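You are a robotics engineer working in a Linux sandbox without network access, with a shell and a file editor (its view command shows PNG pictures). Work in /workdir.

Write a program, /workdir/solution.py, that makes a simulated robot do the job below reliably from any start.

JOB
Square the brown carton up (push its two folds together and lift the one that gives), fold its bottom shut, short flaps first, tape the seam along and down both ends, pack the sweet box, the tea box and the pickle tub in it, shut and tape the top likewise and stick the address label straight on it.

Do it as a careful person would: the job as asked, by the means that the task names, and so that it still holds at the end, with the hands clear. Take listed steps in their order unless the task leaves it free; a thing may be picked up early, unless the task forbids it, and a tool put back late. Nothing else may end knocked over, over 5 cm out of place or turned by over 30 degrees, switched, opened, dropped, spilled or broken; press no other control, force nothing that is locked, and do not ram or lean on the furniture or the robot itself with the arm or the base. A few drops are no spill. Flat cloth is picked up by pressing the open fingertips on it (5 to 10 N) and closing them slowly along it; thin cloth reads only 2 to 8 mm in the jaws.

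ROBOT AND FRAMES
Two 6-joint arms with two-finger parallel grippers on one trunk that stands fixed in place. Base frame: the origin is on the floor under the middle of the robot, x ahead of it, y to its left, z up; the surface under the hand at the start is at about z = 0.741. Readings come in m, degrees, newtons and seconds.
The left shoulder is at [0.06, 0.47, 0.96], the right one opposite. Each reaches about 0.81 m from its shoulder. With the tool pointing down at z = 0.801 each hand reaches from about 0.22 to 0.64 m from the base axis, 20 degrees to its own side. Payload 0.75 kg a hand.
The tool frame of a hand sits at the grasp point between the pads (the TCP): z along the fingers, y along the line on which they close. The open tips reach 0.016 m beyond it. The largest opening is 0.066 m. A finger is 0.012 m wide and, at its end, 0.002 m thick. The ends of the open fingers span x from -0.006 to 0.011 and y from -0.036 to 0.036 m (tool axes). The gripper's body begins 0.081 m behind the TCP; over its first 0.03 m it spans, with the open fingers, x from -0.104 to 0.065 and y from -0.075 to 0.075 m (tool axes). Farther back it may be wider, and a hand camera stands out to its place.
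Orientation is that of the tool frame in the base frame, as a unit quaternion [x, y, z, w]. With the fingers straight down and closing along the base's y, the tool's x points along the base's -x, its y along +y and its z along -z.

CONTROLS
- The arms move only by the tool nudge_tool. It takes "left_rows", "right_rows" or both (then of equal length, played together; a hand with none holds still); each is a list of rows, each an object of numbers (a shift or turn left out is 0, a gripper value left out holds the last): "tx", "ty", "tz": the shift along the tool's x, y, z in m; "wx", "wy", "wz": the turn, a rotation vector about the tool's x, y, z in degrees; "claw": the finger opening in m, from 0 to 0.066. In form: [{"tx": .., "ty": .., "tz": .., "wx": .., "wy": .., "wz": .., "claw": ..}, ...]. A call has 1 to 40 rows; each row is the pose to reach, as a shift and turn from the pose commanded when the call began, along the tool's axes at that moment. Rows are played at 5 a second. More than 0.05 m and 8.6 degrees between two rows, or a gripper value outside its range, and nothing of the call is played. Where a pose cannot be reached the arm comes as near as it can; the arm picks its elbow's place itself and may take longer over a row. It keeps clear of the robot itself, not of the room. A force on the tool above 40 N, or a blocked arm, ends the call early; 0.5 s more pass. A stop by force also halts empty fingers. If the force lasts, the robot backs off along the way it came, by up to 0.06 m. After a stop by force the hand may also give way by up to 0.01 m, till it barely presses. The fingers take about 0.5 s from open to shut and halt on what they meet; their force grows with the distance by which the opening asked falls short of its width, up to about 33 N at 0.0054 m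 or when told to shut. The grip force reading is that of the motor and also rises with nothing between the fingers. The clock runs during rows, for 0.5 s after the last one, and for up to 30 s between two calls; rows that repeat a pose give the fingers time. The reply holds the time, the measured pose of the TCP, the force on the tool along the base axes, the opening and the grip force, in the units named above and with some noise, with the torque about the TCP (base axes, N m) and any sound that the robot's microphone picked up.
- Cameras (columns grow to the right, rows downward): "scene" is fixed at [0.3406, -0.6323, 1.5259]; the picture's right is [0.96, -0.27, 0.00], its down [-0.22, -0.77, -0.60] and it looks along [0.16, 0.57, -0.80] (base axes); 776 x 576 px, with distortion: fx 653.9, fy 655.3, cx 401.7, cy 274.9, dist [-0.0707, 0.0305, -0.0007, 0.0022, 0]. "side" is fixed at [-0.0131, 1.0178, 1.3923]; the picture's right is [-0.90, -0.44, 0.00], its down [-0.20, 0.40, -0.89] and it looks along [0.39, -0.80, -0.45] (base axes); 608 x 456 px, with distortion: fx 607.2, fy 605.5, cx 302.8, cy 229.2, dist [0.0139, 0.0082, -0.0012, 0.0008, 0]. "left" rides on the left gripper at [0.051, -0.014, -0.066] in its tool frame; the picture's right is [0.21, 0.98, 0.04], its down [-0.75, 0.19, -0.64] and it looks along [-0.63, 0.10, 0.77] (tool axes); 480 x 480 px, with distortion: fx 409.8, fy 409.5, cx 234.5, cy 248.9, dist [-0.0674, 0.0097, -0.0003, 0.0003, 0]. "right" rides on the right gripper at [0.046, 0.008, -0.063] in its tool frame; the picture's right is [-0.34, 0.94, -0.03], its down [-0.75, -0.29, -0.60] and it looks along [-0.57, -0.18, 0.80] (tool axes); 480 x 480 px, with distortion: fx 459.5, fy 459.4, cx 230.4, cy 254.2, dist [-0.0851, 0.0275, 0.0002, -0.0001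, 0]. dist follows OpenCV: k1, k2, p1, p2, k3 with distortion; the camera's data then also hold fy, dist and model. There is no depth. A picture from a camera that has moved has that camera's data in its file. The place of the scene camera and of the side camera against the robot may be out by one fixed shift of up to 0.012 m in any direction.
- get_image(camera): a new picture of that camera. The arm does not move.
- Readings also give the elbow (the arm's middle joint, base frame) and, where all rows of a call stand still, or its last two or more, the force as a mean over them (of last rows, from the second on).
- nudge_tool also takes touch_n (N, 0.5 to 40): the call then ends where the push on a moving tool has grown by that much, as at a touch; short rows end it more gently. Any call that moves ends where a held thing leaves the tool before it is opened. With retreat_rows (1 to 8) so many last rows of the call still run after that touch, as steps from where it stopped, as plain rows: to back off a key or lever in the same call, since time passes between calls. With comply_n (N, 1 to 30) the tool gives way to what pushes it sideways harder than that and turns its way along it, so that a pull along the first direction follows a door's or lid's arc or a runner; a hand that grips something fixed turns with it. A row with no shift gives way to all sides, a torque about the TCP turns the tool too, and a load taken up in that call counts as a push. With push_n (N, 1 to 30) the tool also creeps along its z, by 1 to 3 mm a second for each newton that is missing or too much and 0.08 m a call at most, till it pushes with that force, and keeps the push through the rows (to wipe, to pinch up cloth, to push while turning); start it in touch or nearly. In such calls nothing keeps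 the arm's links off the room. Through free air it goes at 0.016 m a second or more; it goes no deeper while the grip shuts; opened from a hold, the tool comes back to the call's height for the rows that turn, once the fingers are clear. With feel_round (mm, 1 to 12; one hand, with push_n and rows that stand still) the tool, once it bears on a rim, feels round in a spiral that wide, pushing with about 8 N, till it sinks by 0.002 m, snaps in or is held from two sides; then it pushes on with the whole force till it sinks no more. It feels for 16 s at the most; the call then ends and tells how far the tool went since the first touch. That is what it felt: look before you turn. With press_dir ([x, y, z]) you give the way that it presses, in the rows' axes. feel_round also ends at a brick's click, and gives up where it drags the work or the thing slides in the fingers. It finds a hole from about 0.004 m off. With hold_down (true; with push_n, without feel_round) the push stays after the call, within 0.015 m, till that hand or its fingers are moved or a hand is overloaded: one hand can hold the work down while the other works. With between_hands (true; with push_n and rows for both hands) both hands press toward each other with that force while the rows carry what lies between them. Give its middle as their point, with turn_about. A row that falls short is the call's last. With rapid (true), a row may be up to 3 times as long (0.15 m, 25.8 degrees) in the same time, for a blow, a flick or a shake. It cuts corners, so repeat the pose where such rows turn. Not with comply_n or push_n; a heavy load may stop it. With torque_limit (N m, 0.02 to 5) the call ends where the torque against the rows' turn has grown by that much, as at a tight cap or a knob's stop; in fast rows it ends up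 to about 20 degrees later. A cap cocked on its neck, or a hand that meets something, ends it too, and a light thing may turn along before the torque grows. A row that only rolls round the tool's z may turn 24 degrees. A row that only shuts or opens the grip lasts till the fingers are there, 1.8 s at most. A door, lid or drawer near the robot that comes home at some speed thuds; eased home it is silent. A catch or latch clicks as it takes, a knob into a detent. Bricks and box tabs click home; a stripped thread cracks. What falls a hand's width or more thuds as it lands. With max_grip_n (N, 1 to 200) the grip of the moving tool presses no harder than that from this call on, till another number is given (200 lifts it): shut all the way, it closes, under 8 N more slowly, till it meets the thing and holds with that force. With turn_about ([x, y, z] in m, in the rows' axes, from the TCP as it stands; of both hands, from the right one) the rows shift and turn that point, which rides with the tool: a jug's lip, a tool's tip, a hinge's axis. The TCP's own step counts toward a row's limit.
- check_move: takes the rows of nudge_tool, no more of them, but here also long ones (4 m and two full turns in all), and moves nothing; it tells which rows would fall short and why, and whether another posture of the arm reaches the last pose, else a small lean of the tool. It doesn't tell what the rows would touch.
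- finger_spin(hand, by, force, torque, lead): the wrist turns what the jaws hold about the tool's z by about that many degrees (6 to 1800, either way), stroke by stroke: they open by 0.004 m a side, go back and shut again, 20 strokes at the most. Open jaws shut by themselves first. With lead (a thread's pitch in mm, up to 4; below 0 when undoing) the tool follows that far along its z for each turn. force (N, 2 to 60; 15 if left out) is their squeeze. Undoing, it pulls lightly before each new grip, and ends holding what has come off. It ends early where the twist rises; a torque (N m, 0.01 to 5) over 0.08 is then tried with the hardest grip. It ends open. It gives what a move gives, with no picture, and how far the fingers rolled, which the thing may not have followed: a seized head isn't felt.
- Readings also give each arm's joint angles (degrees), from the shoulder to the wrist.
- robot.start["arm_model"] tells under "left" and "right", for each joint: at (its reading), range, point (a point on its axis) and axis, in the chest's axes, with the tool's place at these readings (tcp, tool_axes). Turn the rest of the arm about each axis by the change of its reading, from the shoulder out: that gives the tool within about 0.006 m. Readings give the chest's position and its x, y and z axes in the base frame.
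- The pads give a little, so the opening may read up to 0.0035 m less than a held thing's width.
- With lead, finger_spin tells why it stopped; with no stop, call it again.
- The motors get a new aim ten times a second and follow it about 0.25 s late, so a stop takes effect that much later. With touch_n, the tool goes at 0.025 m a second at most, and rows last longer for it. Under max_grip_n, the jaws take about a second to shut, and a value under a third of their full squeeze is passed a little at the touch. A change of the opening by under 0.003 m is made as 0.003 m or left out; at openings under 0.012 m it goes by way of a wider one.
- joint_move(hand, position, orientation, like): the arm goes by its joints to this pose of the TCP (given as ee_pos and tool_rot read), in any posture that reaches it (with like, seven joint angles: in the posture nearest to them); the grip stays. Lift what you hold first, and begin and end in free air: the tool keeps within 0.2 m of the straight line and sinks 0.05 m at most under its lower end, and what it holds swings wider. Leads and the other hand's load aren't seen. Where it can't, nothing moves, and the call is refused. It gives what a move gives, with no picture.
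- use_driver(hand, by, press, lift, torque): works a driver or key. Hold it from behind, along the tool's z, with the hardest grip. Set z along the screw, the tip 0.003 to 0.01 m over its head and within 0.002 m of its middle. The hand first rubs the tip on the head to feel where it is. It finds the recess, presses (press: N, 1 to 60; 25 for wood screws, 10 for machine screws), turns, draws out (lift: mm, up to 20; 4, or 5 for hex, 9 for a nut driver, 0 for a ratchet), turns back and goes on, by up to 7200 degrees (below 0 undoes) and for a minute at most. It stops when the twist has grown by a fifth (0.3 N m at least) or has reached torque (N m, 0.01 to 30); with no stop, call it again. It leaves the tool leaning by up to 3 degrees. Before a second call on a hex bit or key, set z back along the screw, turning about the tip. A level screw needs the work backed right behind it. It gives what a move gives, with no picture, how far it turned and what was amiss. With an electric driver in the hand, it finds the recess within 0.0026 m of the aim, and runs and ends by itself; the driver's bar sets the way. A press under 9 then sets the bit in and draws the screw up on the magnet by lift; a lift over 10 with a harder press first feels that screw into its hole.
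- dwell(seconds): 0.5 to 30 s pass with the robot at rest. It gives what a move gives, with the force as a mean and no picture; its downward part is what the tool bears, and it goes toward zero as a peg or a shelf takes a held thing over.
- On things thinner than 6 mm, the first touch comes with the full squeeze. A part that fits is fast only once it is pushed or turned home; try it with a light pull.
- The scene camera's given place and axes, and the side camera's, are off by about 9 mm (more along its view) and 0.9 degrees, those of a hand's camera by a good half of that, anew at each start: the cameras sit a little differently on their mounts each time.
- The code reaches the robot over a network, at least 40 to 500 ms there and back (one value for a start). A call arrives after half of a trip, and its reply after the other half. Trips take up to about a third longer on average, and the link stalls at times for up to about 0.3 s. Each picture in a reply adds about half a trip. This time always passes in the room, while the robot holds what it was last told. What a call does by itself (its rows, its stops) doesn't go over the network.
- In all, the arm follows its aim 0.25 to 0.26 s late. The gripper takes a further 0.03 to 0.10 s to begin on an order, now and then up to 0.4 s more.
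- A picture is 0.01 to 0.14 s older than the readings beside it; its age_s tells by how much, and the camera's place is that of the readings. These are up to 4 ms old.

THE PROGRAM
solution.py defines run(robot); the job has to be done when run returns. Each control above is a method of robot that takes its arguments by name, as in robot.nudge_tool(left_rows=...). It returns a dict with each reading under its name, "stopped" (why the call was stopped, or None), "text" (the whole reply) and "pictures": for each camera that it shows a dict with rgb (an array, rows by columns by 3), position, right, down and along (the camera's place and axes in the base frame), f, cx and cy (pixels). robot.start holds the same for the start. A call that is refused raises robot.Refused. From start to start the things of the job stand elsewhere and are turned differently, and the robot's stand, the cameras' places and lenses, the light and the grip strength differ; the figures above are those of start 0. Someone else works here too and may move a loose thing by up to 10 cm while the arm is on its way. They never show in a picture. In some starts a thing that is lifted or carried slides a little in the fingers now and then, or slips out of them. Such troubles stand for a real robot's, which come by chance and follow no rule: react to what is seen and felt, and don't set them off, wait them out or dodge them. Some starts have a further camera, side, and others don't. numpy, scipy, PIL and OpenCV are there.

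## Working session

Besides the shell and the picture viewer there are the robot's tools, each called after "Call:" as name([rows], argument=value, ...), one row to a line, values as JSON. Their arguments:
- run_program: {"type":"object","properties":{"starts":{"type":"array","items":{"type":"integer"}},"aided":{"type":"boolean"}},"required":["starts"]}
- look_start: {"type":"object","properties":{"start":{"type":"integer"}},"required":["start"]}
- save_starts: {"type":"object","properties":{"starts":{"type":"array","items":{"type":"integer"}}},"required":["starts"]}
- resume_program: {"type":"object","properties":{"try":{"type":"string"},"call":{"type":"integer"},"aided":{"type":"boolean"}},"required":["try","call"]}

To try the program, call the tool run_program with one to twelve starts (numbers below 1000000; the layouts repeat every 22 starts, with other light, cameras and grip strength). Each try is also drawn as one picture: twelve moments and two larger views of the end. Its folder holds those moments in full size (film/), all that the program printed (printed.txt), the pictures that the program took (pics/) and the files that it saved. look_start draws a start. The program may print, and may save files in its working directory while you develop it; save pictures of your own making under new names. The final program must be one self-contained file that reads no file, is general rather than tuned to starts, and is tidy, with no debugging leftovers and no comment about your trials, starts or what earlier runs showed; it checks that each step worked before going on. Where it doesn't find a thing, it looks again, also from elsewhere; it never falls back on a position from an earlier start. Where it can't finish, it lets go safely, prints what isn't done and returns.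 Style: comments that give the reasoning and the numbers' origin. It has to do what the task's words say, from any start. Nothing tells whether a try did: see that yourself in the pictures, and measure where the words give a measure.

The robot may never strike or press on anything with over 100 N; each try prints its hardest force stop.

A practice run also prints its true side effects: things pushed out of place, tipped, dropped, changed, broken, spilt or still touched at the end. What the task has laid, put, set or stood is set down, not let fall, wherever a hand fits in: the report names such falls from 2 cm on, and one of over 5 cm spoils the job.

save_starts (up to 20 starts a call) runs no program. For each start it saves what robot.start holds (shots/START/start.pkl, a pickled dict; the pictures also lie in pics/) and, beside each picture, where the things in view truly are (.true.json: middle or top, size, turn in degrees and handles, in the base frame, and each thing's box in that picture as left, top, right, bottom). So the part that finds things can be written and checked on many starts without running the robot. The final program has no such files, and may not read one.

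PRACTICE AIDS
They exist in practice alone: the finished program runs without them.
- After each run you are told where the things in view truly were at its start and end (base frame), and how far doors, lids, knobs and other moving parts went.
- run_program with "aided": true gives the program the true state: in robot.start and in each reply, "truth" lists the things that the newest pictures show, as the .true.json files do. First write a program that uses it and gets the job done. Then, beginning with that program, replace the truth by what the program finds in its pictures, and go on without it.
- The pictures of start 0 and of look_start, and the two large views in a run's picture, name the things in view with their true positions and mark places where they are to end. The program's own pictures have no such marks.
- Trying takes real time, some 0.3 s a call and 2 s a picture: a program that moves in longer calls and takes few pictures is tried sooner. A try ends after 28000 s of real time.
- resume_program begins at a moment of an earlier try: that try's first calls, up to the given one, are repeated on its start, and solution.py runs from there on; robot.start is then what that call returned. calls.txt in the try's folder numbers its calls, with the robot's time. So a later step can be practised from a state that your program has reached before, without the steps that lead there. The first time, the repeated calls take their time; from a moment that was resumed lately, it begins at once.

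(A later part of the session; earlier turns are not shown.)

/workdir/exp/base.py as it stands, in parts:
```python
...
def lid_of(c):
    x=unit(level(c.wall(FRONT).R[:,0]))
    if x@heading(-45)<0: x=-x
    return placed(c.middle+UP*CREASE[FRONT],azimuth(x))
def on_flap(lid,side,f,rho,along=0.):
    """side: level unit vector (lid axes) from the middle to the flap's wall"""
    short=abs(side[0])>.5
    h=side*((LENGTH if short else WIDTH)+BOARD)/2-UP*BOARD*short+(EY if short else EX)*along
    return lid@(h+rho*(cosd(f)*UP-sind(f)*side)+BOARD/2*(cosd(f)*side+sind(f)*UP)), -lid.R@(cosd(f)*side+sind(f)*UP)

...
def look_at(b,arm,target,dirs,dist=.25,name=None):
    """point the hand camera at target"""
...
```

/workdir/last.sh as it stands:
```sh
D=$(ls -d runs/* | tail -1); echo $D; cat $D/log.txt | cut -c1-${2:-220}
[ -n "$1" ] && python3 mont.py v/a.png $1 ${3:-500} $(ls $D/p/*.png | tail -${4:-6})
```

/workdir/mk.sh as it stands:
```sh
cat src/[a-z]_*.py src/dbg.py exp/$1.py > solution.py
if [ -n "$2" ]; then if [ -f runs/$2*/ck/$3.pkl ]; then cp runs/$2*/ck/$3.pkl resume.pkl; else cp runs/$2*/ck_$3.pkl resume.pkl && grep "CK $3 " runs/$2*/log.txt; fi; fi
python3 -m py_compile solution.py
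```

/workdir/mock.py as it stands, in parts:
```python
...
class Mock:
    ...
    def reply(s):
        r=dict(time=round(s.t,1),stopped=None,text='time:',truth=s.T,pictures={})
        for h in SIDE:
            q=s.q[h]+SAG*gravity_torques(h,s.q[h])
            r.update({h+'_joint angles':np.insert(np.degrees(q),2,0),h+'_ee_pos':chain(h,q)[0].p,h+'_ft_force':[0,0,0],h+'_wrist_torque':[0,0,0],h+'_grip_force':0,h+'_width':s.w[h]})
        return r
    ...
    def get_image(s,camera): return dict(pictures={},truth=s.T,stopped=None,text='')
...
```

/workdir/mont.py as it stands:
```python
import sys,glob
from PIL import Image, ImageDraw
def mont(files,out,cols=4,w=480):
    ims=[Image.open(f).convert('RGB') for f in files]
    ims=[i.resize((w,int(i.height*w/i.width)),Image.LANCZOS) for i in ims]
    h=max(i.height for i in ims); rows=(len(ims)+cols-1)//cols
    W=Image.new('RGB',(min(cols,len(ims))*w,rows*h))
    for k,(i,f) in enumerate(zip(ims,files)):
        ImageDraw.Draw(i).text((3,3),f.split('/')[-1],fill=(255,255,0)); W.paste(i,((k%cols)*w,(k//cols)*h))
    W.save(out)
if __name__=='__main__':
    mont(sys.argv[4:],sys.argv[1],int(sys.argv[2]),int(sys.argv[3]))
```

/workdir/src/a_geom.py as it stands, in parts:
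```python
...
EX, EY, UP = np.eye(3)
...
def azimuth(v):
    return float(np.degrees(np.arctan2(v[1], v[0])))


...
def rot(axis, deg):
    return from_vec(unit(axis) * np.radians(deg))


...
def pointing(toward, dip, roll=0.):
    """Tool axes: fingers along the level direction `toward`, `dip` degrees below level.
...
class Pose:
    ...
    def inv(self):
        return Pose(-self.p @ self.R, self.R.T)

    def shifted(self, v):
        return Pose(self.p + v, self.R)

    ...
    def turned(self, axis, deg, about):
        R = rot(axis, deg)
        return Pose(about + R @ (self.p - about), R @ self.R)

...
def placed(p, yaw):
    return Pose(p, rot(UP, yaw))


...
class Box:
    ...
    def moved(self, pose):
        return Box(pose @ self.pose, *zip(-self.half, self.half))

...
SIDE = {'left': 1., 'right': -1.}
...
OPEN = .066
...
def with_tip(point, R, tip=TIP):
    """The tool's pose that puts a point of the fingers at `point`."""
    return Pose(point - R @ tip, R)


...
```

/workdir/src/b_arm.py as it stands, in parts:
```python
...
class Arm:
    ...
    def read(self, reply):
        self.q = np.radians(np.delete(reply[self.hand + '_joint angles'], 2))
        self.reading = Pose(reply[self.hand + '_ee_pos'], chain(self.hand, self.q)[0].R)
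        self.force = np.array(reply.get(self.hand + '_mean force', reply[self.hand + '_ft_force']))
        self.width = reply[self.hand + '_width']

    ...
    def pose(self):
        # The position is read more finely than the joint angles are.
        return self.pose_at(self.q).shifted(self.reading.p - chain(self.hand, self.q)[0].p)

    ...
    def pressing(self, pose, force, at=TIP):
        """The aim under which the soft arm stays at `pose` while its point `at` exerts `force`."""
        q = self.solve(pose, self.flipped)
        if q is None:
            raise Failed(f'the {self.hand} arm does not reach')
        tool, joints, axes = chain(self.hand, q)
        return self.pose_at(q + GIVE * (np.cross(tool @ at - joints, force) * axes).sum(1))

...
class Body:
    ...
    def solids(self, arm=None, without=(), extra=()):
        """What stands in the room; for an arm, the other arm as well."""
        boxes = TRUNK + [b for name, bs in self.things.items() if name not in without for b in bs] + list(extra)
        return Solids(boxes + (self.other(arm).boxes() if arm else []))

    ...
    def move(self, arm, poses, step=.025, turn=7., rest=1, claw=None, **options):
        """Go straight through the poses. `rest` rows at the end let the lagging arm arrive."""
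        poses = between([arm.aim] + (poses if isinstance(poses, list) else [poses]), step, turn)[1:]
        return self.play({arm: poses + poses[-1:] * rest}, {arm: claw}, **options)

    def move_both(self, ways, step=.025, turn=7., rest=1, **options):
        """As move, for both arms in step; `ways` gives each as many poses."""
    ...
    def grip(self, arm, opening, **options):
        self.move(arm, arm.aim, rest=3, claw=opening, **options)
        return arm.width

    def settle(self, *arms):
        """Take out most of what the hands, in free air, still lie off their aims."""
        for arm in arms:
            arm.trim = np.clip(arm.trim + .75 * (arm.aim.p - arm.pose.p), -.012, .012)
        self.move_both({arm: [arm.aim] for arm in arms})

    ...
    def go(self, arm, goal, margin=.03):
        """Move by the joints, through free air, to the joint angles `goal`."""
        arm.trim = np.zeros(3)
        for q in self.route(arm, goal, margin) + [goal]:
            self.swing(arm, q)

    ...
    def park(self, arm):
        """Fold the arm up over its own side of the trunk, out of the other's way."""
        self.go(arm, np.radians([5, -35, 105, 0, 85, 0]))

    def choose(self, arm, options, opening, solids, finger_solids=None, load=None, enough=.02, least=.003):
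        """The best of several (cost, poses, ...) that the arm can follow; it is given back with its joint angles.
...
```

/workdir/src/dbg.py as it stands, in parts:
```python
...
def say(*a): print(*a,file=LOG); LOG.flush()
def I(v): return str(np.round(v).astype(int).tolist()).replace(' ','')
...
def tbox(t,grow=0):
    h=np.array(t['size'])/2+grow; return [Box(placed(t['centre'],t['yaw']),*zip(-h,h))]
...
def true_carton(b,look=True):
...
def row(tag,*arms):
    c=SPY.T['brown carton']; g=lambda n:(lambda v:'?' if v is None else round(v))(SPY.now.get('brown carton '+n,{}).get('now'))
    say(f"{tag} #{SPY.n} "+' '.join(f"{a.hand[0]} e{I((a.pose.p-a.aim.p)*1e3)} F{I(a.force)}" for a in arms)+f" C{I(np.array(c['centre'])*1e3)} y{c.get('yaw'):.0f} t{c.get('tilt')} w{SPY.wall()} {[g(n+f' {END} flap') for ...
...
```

```bash
cd /workdir
cat exp/base.py > exp/e29.py; cat >> exp/e29.py <<'E'
END='top'
def main(b):
    L,R=b.arms; c=true_carton(b); lid=lid_of(c); x,y=lid.R[:,0],lid.R[:,1]; Z=.741
    F=np.arange(20,-81,-10.); plan={}
    for a in b.arms:
        s=EY*SIDE[a.hand]; opts=[]
        for az in(0,20,40):
          for roll in(0,180):
            Rr=pointing(rot(UP,az*SIDE[a.hand])@lid.R@-s,68,roll)
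            w=[with_tip(p+n*.006,Rr) for p,n in(on_flap(lid,s,f,.058) for f in F)]
            opts.append((az*1e-4+roll*1e-5,[w[0].shifted(UP*.05)]+w))
        b.grip(a,0); plan[a]=b.choose(a,opts,0,b.solids(a,without=['carton'])); b.go(a,plan[a][0][0])
    b.move_both({a:[plan[a][1][1]] for a in b.arms}); row('in',L,R)
    P={a:[a.pressing(p,(.43+.14*abs(f)/90)/.058*np.clip(-f/10,0,1)*-on_flap(lid,EY*SIDE[a.hand],f,0)[1]) for p,f in zip(plan[a][1][1:],F)] for a in b.arms}
    for i,j in((1,4),(4,7),(7,9),(9,11)):
        b.move_both({a:P[a][i:j] for a in b.arms},step=.008); row(F[j-1],L,R)
    b.move_both({a:[a.pose,a.pose.shifted(UP*.09)] for a in b.arms},step=.012); row('off',L,R)
    b.park(R); c=true_carton(b); lid=lid_of(c); x,y=lid.R[:,0],lid.R[:,1]
    t=SPY.T['sweet box']; h=t['size'][2]; del b.things['sweet box']
    opts=[]
    for al in(90,80,70,60):
      for dip in(80,70,60):
        O=placed(np.r_[(lid@[-.02,0,0])[:2],Z+.008],azimuth(x)-al); G=with_tip(np.array([0,0,h-.02]),pointing(EX,dip,180))
        opts.append(((90-al)*2e-4,[(O@G).shifted(UP*.19+y*.03),O@G],G,al,dip))
    q,w,G,al,dip=b.choose(L,opts,OPEN,b.solids(L)); say(al,dip)
    q2,w2=b.choose(L,[(0,[p.shifted(UP*.05),p]) for k in(0,180) for p in[placed(np.r_[t['centre'][:2],Z],t['yaw']+k)@G]],OPEN,b.solids(L))
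    b.grip(L,OPEN); b.go(L,q2[0]); b.settle(L); b.move(L,w2[1],step=.012); b.grip(L,0,max_grip_n=10); L.holding=True; row(f"grip {L.width} {t['size']} {b.reply['left_grip_force']}",L)
    L.load=[k.moved(L.pose.inv()) for k in tbox(t)]; b.move(L,w2[0]); b.go(L,q[0]); b.settle(L); row('over',L)
    b.move(L,w[1].shifted(UP*.02),step=.015); b.settle(L); row('low',L); b.move(L,w[1].shifted(-UP*.003),step=.005); row('down',L); say(SPY.now.get('sweet box'))
    L.holding=False; L.load=[]; b.grip(L,OPEN)
    P=w[1].shifted(UP*.004); P2=P.turned(y,25,P@[0,0,-.085]); b.move(L,[P,P2],step=.008); row('shove',L); say(I(lid.inv()@SPY.T['sweet box']['centre']*1e3),SPY.T['sweet box']['yaw'])
    b.move(L,[P2.shifted(UP*.04),P.shifted(UP*.06),w[0]]); row('out',L); b.robot.get_image(camera='left'); b.robot.get_image(camera='scene')
E
sh mk.sh e29 043 209;  python3 mock.py r | cut -c1-150 | tail -14
```

```text
off #222 l e[2,1,8] F[0,0,0] r e[2,0,5] F[0,0,0] C[385,-129,794] y160 t90 w91.0 [-1,0,1,1]
WHY left opt1 f1 gap -0.001 at 5/6 p=[395,-49,782] body -0.001 [30,40,-138] at [458,8,902]
WHY left opt1 f0 gap -0.001 at 5/6 p=[395,-49,782] body -0.001 [30,40,-138] at [458,8,902]
WHY left opt4 f1 gap -0.002 at 4/6 p=[396,-43,820] body -0.002 [40,28,-80] at [436,16,882]
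WHY left opt4 f0 gap -0.002 at 4/6 p=[396,-43,820] body -0.002 [40,28,-80] at [436,16,882]
Traceback (most recent call last):
  File "solution.py", line 661, in run
  File "solution.py", line 782, in main
  File "solution.py", line 687, in choose_why
  File "solution.py", line 541, in choose
Failed: the left arm finds no room for its move

real 0
```

Call:
resume_program(try="043_start0", call=209, aided=true)

```text
start 0: the program ran to its end; ended at 451 s after 15 calls; force stops 0; side effects: none; picture: runs/046_start0/film.png
truly, at the start (base frame, m): brown carton middle [0.477, -0.1, 0.743], turned -93.0 degrees; sweet box middle [0.367, 0.255, 0.76], turned -28.0 degrees; brown carton inside top [0.432, -0.098, 0.82], turned -93.0 degrees; tea box middle [0.37, 0.083, 0.762], turned 177.0 degrees; pickle tub middle [0.48, 0.294, 0.761], turned -135.0 degrees; address label middle [0.605, 0.148, 0.816], turned -93.0 degrees; brown carton left bottom flap middle [0.394, -0.066, 0.75], turned to 0.0 degrees (shut 90.0, open 0.0); brown carton front bottom flap middle [0.388, -0.096, 0.743], turned to 0.0 degrees (shut 90.0, open 0.0); brown carton back bottom flap middle [0.38, -0.245, 0.752], turned to 0.0 degrees (shut 90.0, open 0.0); brown carton left wall middle [0.478, -0.07, 0.75], turned to 2.0 degrees (shut 90.0, open 0.0); brown carton right bottom flap middle [0.383, -0.276, 0.746], turned to -0.0 degrees (shut 90.0, open 0.0); brown carton back wall middle [0.469, -0.25, 0.752], turned to 178.0 degrees (shut 90.0, open 0.0); brown carton right wall middle [0.467, -0.28, 0.746], turned to 2.0 degrees (shut 90.0, open 0.0); brown carton left top flap middle [0.563, -0.075, 0.75], turned to 0.0 degrees (shut 90.0, open 0.0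); brown carton front top flap middle [0.566, -0.105, 0.743], turned to 0.0 degrees (shut 90.0, open 0.0); brown carton back top flap middle [0.558, -0.255, 0.752], turned to 0.0 degrees (shut 90.0, open 0.0)
truly, at the end (base frame, m): brown carton middle [0.383, -0.128, 0.794], turned 160.0 degrees; sweet box middle [0.367, 0.255, 0.76], turned -28.0 degrees; brown carton inside top [0.41, -0.056, 0.749], turned 160.0 degrees; tea box middle [0.37, 0.086, 0.762], turned 179.0 degrees; pickle tub middle [0.48, 0.294, 0.761], turned -135.0 degrees; address label middle [0.605, 0.148, 0.816], turned -93.0 degrees; brown carton back top flap middle [0.448, 0.041, 0.871], turned to -46.6 degrees (shut 90.0, open 0.0); brown carton back wall middle [0.439, 0.015, 0.794], turned to 89.0 degrees (shut 90.0, open 0.0); brown carton right top flap middle [0.311, -0.02, 0.879], turned to 0.2 degrees (shut 90.0, open 0.0); brown carton left top flap middle [0.512, -0.093, 0.879], turned to -1.1 degrees (shut 90.0, open 0.0); brown carton back bottom flap middle [0.426, -0.021, 0.743], turned to 90.2 degrees (shut 90.0, open 0.0); brown carton right wall middle [0.311, -0.02, 0.794], turned to 91.0 degrees (shut 90.0, open 0.0); brown carton left wall middle [0.511, -0.093, 0.794], turned to 91.0 degrees (shut 90.0, open 0.0); label feeder middle [0.631, 0.147, 0.779], turned -93.0 degrees; brown carton right bottom flap middle [0.346, -0.034, 0.747], turned to 89.9 degrees (shut 90.0, open 0.0); brown carton left bottom flap middle [0.476, -0.079, 0.747], turned to 89.9 degrees (shut 90.0, open 0.0)
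truly, parts that move: brown carton left bottom flap turns from 90 (shut) to 0 (open) degrees: 0 at the start, 0 to 90 on the way, 89.9 at the end; brown carton front bottom flap turns from 90 (shut) to 0 (open) degrees: 0 at the start, 0 to 90.3 on the way, 90.2 at the end; brown carton back bottom flap turns from 90 (shut) to 0 (open) degrees: 0 at the start, 0 to 90.3 on the way, 90.2 at the end; brown carton left wall turns from 90 (shut) to 0 (open) degrees: 2 at the start, 2 to 91 on the way, 91 at the end; brown carton right bottom flap turns from 90 (shut) to 0 (open) degrees: -0 at the start, -0 to 90 on the way, 89.9 at the end; brown carton back wall turns from 90 (shut) to 0 (open) degrees: 178 at the start, 89 to 178 on the way, 89 at the end; brown carton right wall turns from 90 (shut) to 0 (open) degrees: 2 at the start, 2 to 91 on the way, 91 at the end; brown carton left top flap turns from 90 (shut) to 0 (open) degrees: 0 at the start, -1.3 to 0 on the way, -1.1 at the end
```

```bash
cd /workdir && sh last.sh 2 150 500 2
```

```text
runs/046_start0
in #217 l e[-1,-3,-1] F[9,-10,4] r e[1,1,9] F[2,1,9] C[385,-128,794] y160 t90 w91.0 [-1,0,1,-3]
-10.0 #218 l e[-18,-18,3] F[6,-13,1] r e[-3,8,6] F[3,7,0] C[384,-129,794] y159 t90 w91.0 [-1,0,-23,-26]
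-40.0 #219 l e[-8,-13,11] F[6,-8,4] r e[0,8,7] F[5,6,5] C[384,-128,794] y159 t90 w91.0 [-1,0,-49,-53]
-60.0 #220 l e[-5,-11,13] F[4,-6,4] r e[2,7,6] F[5,6,3] C[384,-128,794] y160 t90 w91.0 [-1,0,-70,-69]
-80.0 #221 l e[0,-6,8] F[1,-2,5] r e[2,5,6] F[2,3,5] C[383,-129,794] y160 t90 w91.0 [-1,0,-88,-92]
off #222 l e[-2,0,-4] F[0,0,-4] r e[-1,-3,-2] F[1,0,-3] C[383,-128,794] y160 t90 w91.0 [-1,0,-44,-47]
WHY left opt7 f1 gap -0.002 at 5/6 p=[392,-49,782] body -0.002 [66,-9,-64] at [383,35,820]
WHY left opt7 f0 gap -0.002 at 5/6 p=[392,-49,782] body -0.002 [66,-9,-64] at [383,35,820]
WHY left opt5 f1 gap -0.002 at 4/6 p=[395,-40,820] body -0.002 [53,-28,-64] at [381,41,849]
WHY left opt5 f0 gap -0.002 at 4/6 p=[395,-40,820] body -0.002 [53,-28,-64] at [381,41,849]
Traceback (most recent call last):
  File "solution.py", line 661, in run
    try: main(job)
         ~~~~^^^^^
  File "solution.py", line 782, in main
    q,w,G,al,dip=b.choose(L,opts,OPEN,b.solids(L)); say(al,dip)
                 ~~~~~~~~^^^^^^^^^^^^^^^^^^^^^^^^^
  File "solution.py", line 687, in choose_why
    try: return _choose(self,arm,options,opening,solids,finger_solids,load,**k)
                ~~~~~~~^^^^^^^^^^^^^^^^^^^^^^^^^^^^^^^^^^^^^^^^^^^^^^^^^^^^^^^^
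  File "solution.py", line 541, in choose
    raise Failed(f'the {arm.hand} arm finds no room for its move')
<run_path>.Failed: the left arm finds no room for its move

real 36
```

```bash
cd /workdir
python3 - <<'E'
s=open('exp/e29.py').read()
a=s.index("    F=np.arange(20"); z=s.index("    t=SPY.T['sweet")
s=s[:a]+s[z:]
s=s.replace("for dip in(80,70,60):","for dip,off in((85,0),(78,0),(72,.01),(66,.018)):").replace("lid@[-.02,0,0]","lid@[-.02,-.015,0]").replace("np.array([0,0,h-.02])","np.array([off,0,h-.02])").replace("(90,80,70,60)","(90,80,70,60,50)").replace("UP*.19+y*.03","UP*.12+y*.02")
open('exp/e30.py','w').write(s)
E
tail -2 runs/046_start0/calls.txt; sh mk.sh e30 046 223;  python3 mock.py r | cut -c1-150 | tail -14
```

```text
223 450.7 s joint_move
224 450.8 s get_image
grip 0.0 [0.103, 0.055, 0.037] 0 #230 l e[-1,1,-1] F[0,0,0] C[383,-128,794] y160 t90 w91.0 [-1,0,-44,-47]
over #234 l e[0,0,1] F[0,0,0] C[383,-128,794] y160 t90 w91.0 [-1,0,-44,-47]
low #236 l e[0,1,-1] F[0,0,0] C[383,-128,794] y160 t90 w91.0 [-1,0,-44,-47]
down #237 l e[-2,3,-5] F[0,0,0] C[383,-128,794] y160 t90 w91.0 [-1,0,-44,-47]
{'name': 'sweet box', 'centre': [0.367, 0.255, 0.76], 'size': [0.103, 0.055, 0.037], 'yaw': -28.0, 'tilt': 0, 'foot_top_z': [0.741, 0.778]}
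Traceback (most recent call last):
  File "solution.py", line 661, in run
  File "solution.py", line 773, in main
  File "solution.py", line 432, in move
  File "solution.py", line 407, in play
Failed: an arm does not reach

real 0
```

```bash
cd /workdir && sed -i 's/lid@\[-.02,-.015,0\]/lid@[.0,-.015,0]/; s/P2=P.turned(y,25,P@\[0,0,-.085\])/P2=P.turned(y,-25,P@[0,0,-.085]).shifted(x*.02)/' exp/e30.py; sh mk.sh e30 046 223;  python3 mock.py r | cut -c1-150 | tail -4; head -1 /tmp/mock/log.txt
```

```text
[-148,277,-85] -28.0
out #240 l e[4,2,14] F[0,0,0] C[383,-128,794] y160 t90 w91.0 [-1,0,-44,-47]
real 0

60 72
```

Call:
resume_program(try="046_start0", call=223, aided=true)

```text
start 0: the program ran to its end; ended at 484 s after 21 calls; force stops 0; side effects: none; picture: runs/047_start0/film.png
truly, at the start (base frame, m): brown carton middle [0.477, -0.1, 0.743], turned -93.0 degrees; sweet box middle [0.367, 0.255, 0.76], turned -28.0 degrees; brown carton inside top [0.432, -0.098, 0.82], turned -93.0 degrees; tea box middle [0.37, 0.083, 0.762], turned 177.0 degrees; pickle tub middle [0.48, 0.294, 0.761], turned -135.0 degrees; address label middle [0.605, 0.148, 0.816], turned -93.0 degrees; brown carton left bottom flap middle [0.394, -0.066, 0.75], turned to 0.0 degrees (shut 90.0, open 0.0); brown carton front bottom flap middle [0.388, -0.096, 0.743], turned to 0.0 degrees (shut 90.0, open 0.0); brown carton back bottom flap middle [0.38, -0.245, 0.752], turned to 0.0 degrees (shut 90.0, open 0.0); brown carton left wall middle [0.478, -0.07, 0.75], turned to 2.0 degrees (shut 90.0, open 0.0); brown carton right bottom flap middle [0.383, -0.276, 0.746], turned to -0.0 degrees (shut 90.0, open 0.0); brown carton back wall middle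 [0.469, -0.25, 0.752], turned to 178.0 degrees (shut 90.0, open 0.0); brown carton right wall middle [0.467, -0.28, 0.746], turned to 2.0 degrees (shut 90.0, open 0.0); brown carton left top flap middle [0.563, -0.075, 0.75], turned to 0.0 degrees (shut 90.0, open 0.0); brown carton front top flap middle [0.566, -0.105, 0.743], turned to 0.0 degrees (shut 90.0, open 0.0); brown carton back top flap middle [0.558, -0.255, 0.752], turned to 0.0 degrees (shut 90.0, open 0.0)
truly, at the end (base frame, m): brown carton middle [0.384, -0.128, 0.794], turned 160.0 degrees; sweet box middle [0.443, -0.075, 0.767], turned 131.0 degrees; brown carton inside top [0.41, -0.056, 0.749], turned 160.0 degrees; tea box middle [0.37, 0.086, 0.762], turned 179.0 degrees; pickle tub middle [0.48, 0.294, 0.761], turned -135.0 degrees; address label middle [0.605, 0.148, 0.816], turned -93.0 degrees; brown carton front top flap middle [0.375, -0.153, 0.872], turned to -44.1 degrees (shut 90.0, open 0.0); brown carton left top flap middle [0.512, -0.093, 0.879], turned to -1.1 degrees (shut 90.0, open 0.0); brown carton right top flap middle [0.311, -0.02, 0.879], turned to 0.2 degrees (shut 90.0, open 0.0); brown carton back top flap middle [0.448, 0.041, 0.871], turned to -46.6 degrees (shut 90.0, open 0.0); brown carton back wall middle [0.439, 0.015, 0.794], turned to 89.0 degrees (shut 90.0, open 0.0); brown carton left wall middle [0.512, -0.093, 0.794], turned to 91.0 degrees (shut 90.0, open 0.0); brown carton right wall middle [0.311, -0.02, 0.794], turned to 91.0 degrees (shut 90.0, open 0.0); brown carton front bottom flap middle [0.397, -0.092, 0.743], turned to 90.2 degrees (shut 90.0, open 0.0); brown carton back bottom flap middle [0.426, -0.021, 0.743], turned to 90.2 degrees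 (shut 90.0, open 0.0); brown carton left bottom flap middle [0.476, -0.079, 0.747], turned to 89.9 degrees (shut 90.0, open 0.0)
truly, parts that move: brown carton left bottom flap turns from 90 (shut) to 0 (open) degrees: 0 at the start, 0 to 90 on the way, 89.9 at the end; brown carton front bottom flap turns from 90 (shut) to 0 (open) degrees: 0 at the start, 0 to 90.2 on the way, 90.2 at the end; brown carton back bottom flap turns from 90 (shut) to 0 (open) degrees: 0 at the start, 0 to 90.2 on the way, 90.2 at the end; brown carton left wall turns from 90 (shut) to 0 (open) degrees: 2 at the start, 2 to 91 on the way, 91 at the end; brown carton right bottom flap turns from 90 (shut) to 0 (open) degrees: -0 at the start, -0 to 90 on the way, 89.9 at the end; brown carton back wall turns from 90 (shut) to 0 (open) degrees: 178 at the start, 89 to 178 on the way, 89 at the end; brown carton right wall turns from 90 (shut) to 0 (open) degrees: 2 at the start, 2 to 91 on the way, 91 at the end; brown carton left top flap turns from 90 (shut) to 0 (open) degrees: 0 at the start, -1.1 to 0 on the way, -1.1 at the end
```

```bash
cd /workdir && sh last.sh 2 150 500 2
```

```text
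runs/047_start0
60 72
grip 0.0541 [0.103, 0.055, 0.037] 8.8 #230 l e[-1,1,-1] F[0,0,2] C[383,-128,794] y160 t90 w91.0 [?,0,?,-47]
REFUSED joint_move it found no way there; nothing moved
over #235 l e[-2,0,-8] F[7,-12,-2] C[383,-128,794] y160 t90 w91.0 [-1,0,-44,-47]
low #237 l e[0,0,0] F[-6,10,0] C[383,-128,794] y160 t90 w91.0 [-1,0,-44,?]
down #238 l e[0,-1,2] F[-2,5,3] C[383,-128,794] y160 t90 w91.0 [-1,0,-44,?]
{'name': 'sweet box', 'centre': [0.405, -0.07, 0.767], 'size': [0.103, 0.055, 0.037], 'yaw': 100.0, 'tilt': 0, 'foot_top_z': [0.748, 0.786]}
shove #240 l e[-3,-1,0] F[7,-11,-4] C[384,-128,794] y160 t90 w91.0 [-1,?,-44,-47]
[36,-8,-78] 130.0
out #241 l e[-3,-1,2] F[3,-4,-3] C[384,-128,794] y160 t90 w91.0 [-1,0,-44,-47]
real 41
```

View /workdir/v/a.png

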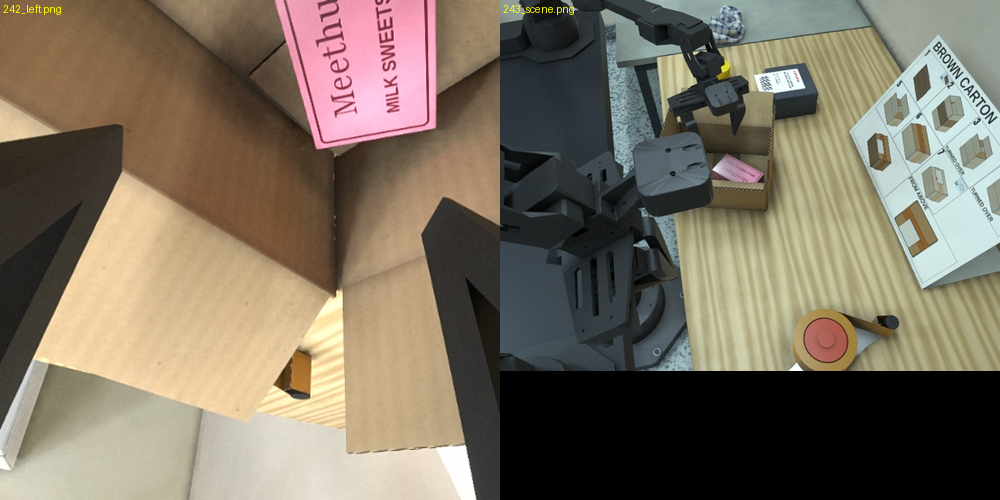

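```bash
cd /workdir
python3 - <<'E'
import cv2,numpy as np,glob
fs=[f'runs/004_start0/p/{k:03d}_left.png' for k in range(3,22,2)]
ims=[cv2.resize(cv2.imread(f),(300,300)) for f in fs]
cv2.imwrite('v/a.png',np.vstack([np.hstack(ims[:5]),np.hstack(ims[5:])]))
E
```

```text
(no output)
```

View /workdir/v/a.png

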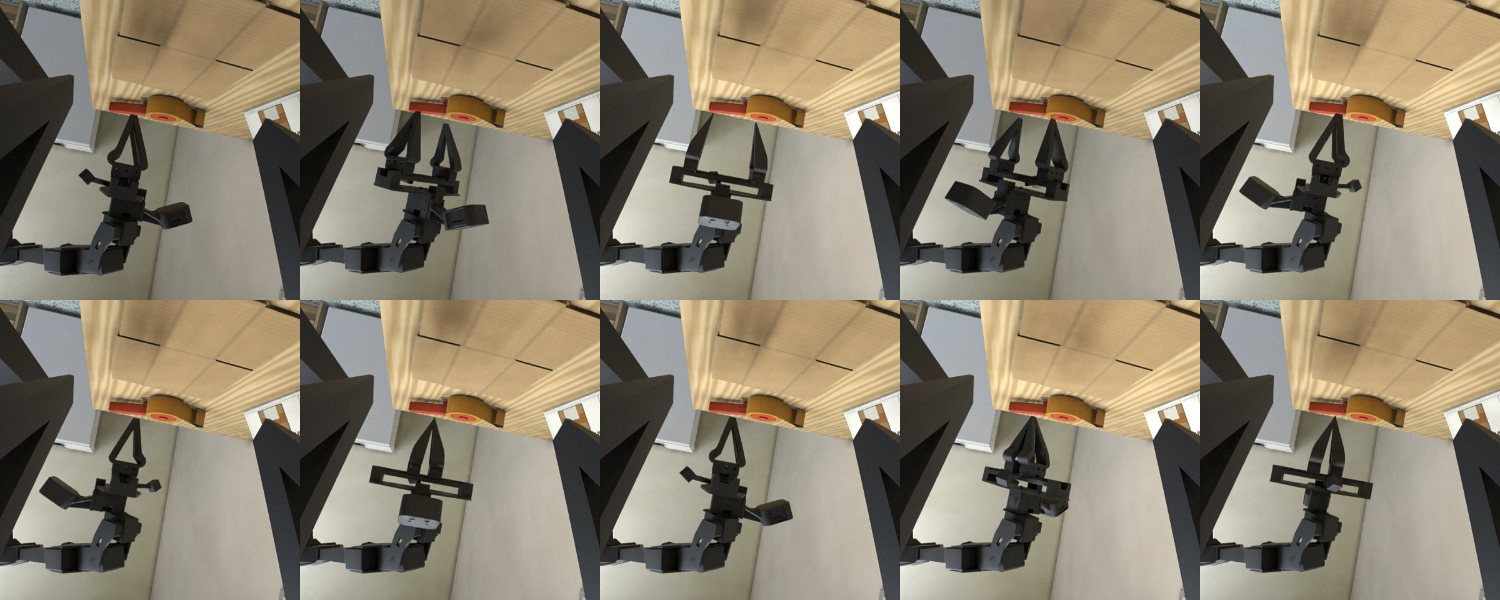

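```bash
cd /workdir && cat exp/base.py > exp/e31.py; cat >> exp/e31.py <<'E'

def lab(tag,arm):
    t=SPY.now.get('address label') or {}; say(tag,f'#{SPY.n}',I((arm.pose.p-arm.aim.p)*1e3),arm.width,{k:v for k,v in t.items() if k not in('name',)})
def main(b):
    L,R=b.arms; c=b.c; lid=lid_of(c); Z=.741
    look_at(b,R,np.array([.79,-.28,.83]),[(0,30),(10,30)],.22); b.park(R)
    F=placed((.605,.148,.816),-3)
    look_at(b,L,F@[-.03,0,0],[(-60,25),(-50,30)],.2)
    opts=[]
    for dip in(15,22,30):
      for roll in(90,-90):
        G=with_tip(np.array([-.057+.016,0,0]),pointing(EX,dip,roll)); P=F@G
        opts.append((dip*3e-4,[P.shifted(-F.R[:,0]*.03),P,P.shifted(-F.R[:,0]*.05+UP*.04)],G,dip,roll))
    b.grip(L,.024); q,w,G,dip,roll=b.choose(L,opts,.024,b.solids(L,without=['feeder'])); say(dip,roll); b.G=G
    b.go(L,q[0]); b.settle(L); b.move(L,w[1],step=.008); b.settle(L); b.robot.get_image(camera='left'); lab('at',L)
    b.grip(L,0); L.holding=True; lab('grip',L)
    b.move(L,w[2],step=.006); lab('pulled',L); b.robot.get_image(camera='side')
    b.move(L,w[2].shifted(UP*.06),step=.01); lab('up',L); b.robot.get_image(camera='side'); b.robot.get_image(camera='left')
E
sh mk.sh e31 039 193;  python3 mock.py r | cut -c1-150 | tail -7
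```

```text
15 90
at #208 [0,0,3] 0.024 {'centre': [0.605, 0.148, 0.816], 'size': [0.076, 0.114, 0.0], 'yaw': -93.0, 'tilt': 0, 'foot_top_z': [0.816, 0.817]}
grip #209 [0,0,3] 0.0 {'centre': [0.605, 0.148, 0.816], 'size': [0.076, 0.114, 0.0], 'yaw': -93.0, 'tilt': 0, 'foot_top_z': [0.816, 0.817]}
pulled #210 [-3,-1,7] 0.0 {'centre': [0.605, 0.148, 0.816], 'size': [0.076, 0.114, 0.0], 'yaw': -93.0, 'tilt': 0, 'foot_top_z': [0.816, 0.817]}
up #212 [-3,-1,6] 0.0 {'centre': [0.605, 0.148, 0.816], 'size': [0.076, 0.114, 0.0], 'yaw': -93.0, 'tilt': 0, 'foot_top_z': [0.816, 0.817]}
real 0
```

Call:
resume_program(try="039_start0", call=193, aided=true)

```text
start 0: the program ran to its end; ended at 413 s after 21 calls; force stops 0; side effects: parcel label is still touched; picture: runs/048_start0/film.png
truly, at the start (base frame, m): brown carton middle [0.477, -0.1, 0.743], turned -93.0 degrees; sweet box middle [0.367, 0.255, 0.76], turned -28.0 degrees; brown carton inside top [0.432, -0.098, 0.82], turned -93.0 degrees; tea box middle [0.37, 0.083, 0.762], turned 177.0 degrees; pickle tub middle [0.48, 0.294, 0.761], turned -135.0 degrees; address label middle [0.605, 0.148, 0.816], turned -93.0 degrees; brown carton left bottom flap middle [0.394, -0.066, 0.75], turned to 0.0 degrees (shut 90.0, open 0.0); brown carton front bottom flap middle [0.388, -0.096, 0.743], turned to 0.0 degrees (shut 90.0, open 0.0); brown carton back bottom flap middle [0.38, -0.245, 0.752], turned to 0.0 degrees (shut 90.0, open 0.0); brown carton left wall middle [0.478, -0.07, 0.75], turned to 2.0 degrees (shut 90.0, open 0.0); brown carton right bottom flap middle [0.383, -0.276, 0.746], turned to -0.0 degrees (shut 90.0, open 0.0); brown carton back wall middle [0.469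, -0.25, 0.752], turned to 178.0 degrees (shut 90.0, open 0.0); brown carton right wall middle [0.467, -0.28, 0.746], turned to 2.0 degrees (shut 90.0, open 0.0); brown carton left top flap middle [0.563, -0.075, 0.75], turned to 0.0 degrees (shut 90.0, open 0.0); brown carton front top flap middle [0.566, -0.105, 0.743], turned to 0.0 degrees (shut 90.0, open 0.0); brown carton back top flap middle [0.558, -0.255, 0.752], turned to 0.0 degrees (shut 90.0, open 0.0)
truly, at the end (base frame, m): brown carton middle [0.386, -0.158, 0.868], turned -30.0 degrees; sweet box middle [0.367, 0.255, 0.76], turned -28.0 degrees; brown carton inside top [0.424, -0.091, 0.912], turned -30.0 degrees; tea box middle [0.37, 0.086, 0.762], turned 179.0 degrees; pickle tub middle [0.48, 0.294, 0.761], turned -135.0 degrees; address label middle [0.549, 0.152, 0.893], turned -92.0 degrees; brown carton back wall middle [0.459, -0.022, 0.868], turned to 89.0 degrees (shut 90.0, open 0.0); label feeder middle [0.631, 0.147, 0.779], turned -93.0 degrees; brown carton back bottom flap middle [0.441, -0.056, 0.918], turned to 90.3 degrees (shut 90.0, open 0.0); brown carton back top flap middle [0.46, -0.022, 0.779], turned to -0.8 degrees (shut 90.0, open 0.0); brown carton left bottom flap middle [0.363, -0.056, 0.915], turned to 90.0 degrees (shut 90.0, open 0.0); brown carton left wall middle [0.33, -0.037, 0.868], turned to 91.0 degrees (shut 90.0, open 0.0); brown carton right bottom flap middle [0.482, -0.125, 0.915], turned to 90.0 degrees (shut 90.0, open 0.0); brown carton left top flap middle [0.329, -0.037, 0.783], turned to -1.3 degrees (shut 90.0, open 0.0); brown carton front bottom flap middle [0.405, -0.124, 0.918], turned to 90.2 degrees (shut 90.0, open 0.0); brown carton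 right wall middle [0.516, -0.143, 0.868], turned to 91.0 degrees (shut 90.0, open 0.0)
truly, parts that move: brown carton left bottom flap turns from 90 (shut) to 0 (open) degrees: 0 at the start, 0 to 90 on the way, 90 at the end; brown carton front bottom flap turns from 90 (shut) to 0 (open) degrees: 0 at the start, 0 to 90.2 on the way, 90.2 at the end; brown carton back bottom flap turns from 90 (shut) to 0 (open) degrees: 0 at the start, 0 to 90.3 on the way, 90.3 at the end; brown carton left wall turns from 90 (shut) to 0 (open) degrees: 2 at the start, 2 to 91 on the way, 91 at the end; brown carton right bottom flap turns from 90 (shut) to 0 (open) degrees: -0 at the start, -0 to 90 on the way, 90 at the end; brown carton back wall turns from 90 (shut) to 0 (open) degrees: 178 at the start, 89 to 178 on the way, 89 at the end; brown carton right wall turns from 90 (shut) to 0 (open) degrees: 2 at the start, 2 to 91 on the way, 91 at the end; brown carton left top flap turns from 90 (shut) to 0 (open) degrees: 0 at the start, -1.3 to 0 on the way, -1.3 at the end
```

```bash
cd /workdir && sh last.sh 3 170 480 6
```

```text
runs/048_start0
15 90
at #208 [-1,0,0] 0.0242 {'centre': [0.605, 0.148, 0.816], 'size': [0.076, 0.114, 0.0], 'yaw': -93.0, 'tilt': 0, 'foot_top_z': [0.816, 0.817]}
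grip #209 [1,-1,4] 0.0001 {'centre': [0.606, 0.148, 0.821], 'size': [0.076, 0.114, 0.0], 'yaw': -93.0, 'tilt': 0, 'foot_top_z': [0.816, 0.825]}
pulled #210 [1,1,0] 0.0 {'centre': [0.552, 0.153, 0.838], 'size': [0.076, 0.114, 0.0], 'yaw': -93.0, 'tilt': 26, 'foot_top_z': [0.816, 0.86]}
up #212 [1,0,-3] 0.0 {'centre': [0.55, 0.152, 0.893], 'size': [0.076, 0.114, 0.0], 'yaw': -93.0, 'tilt': 30, 'foot_top_z': [0.868, 0.919]}
real 37
```

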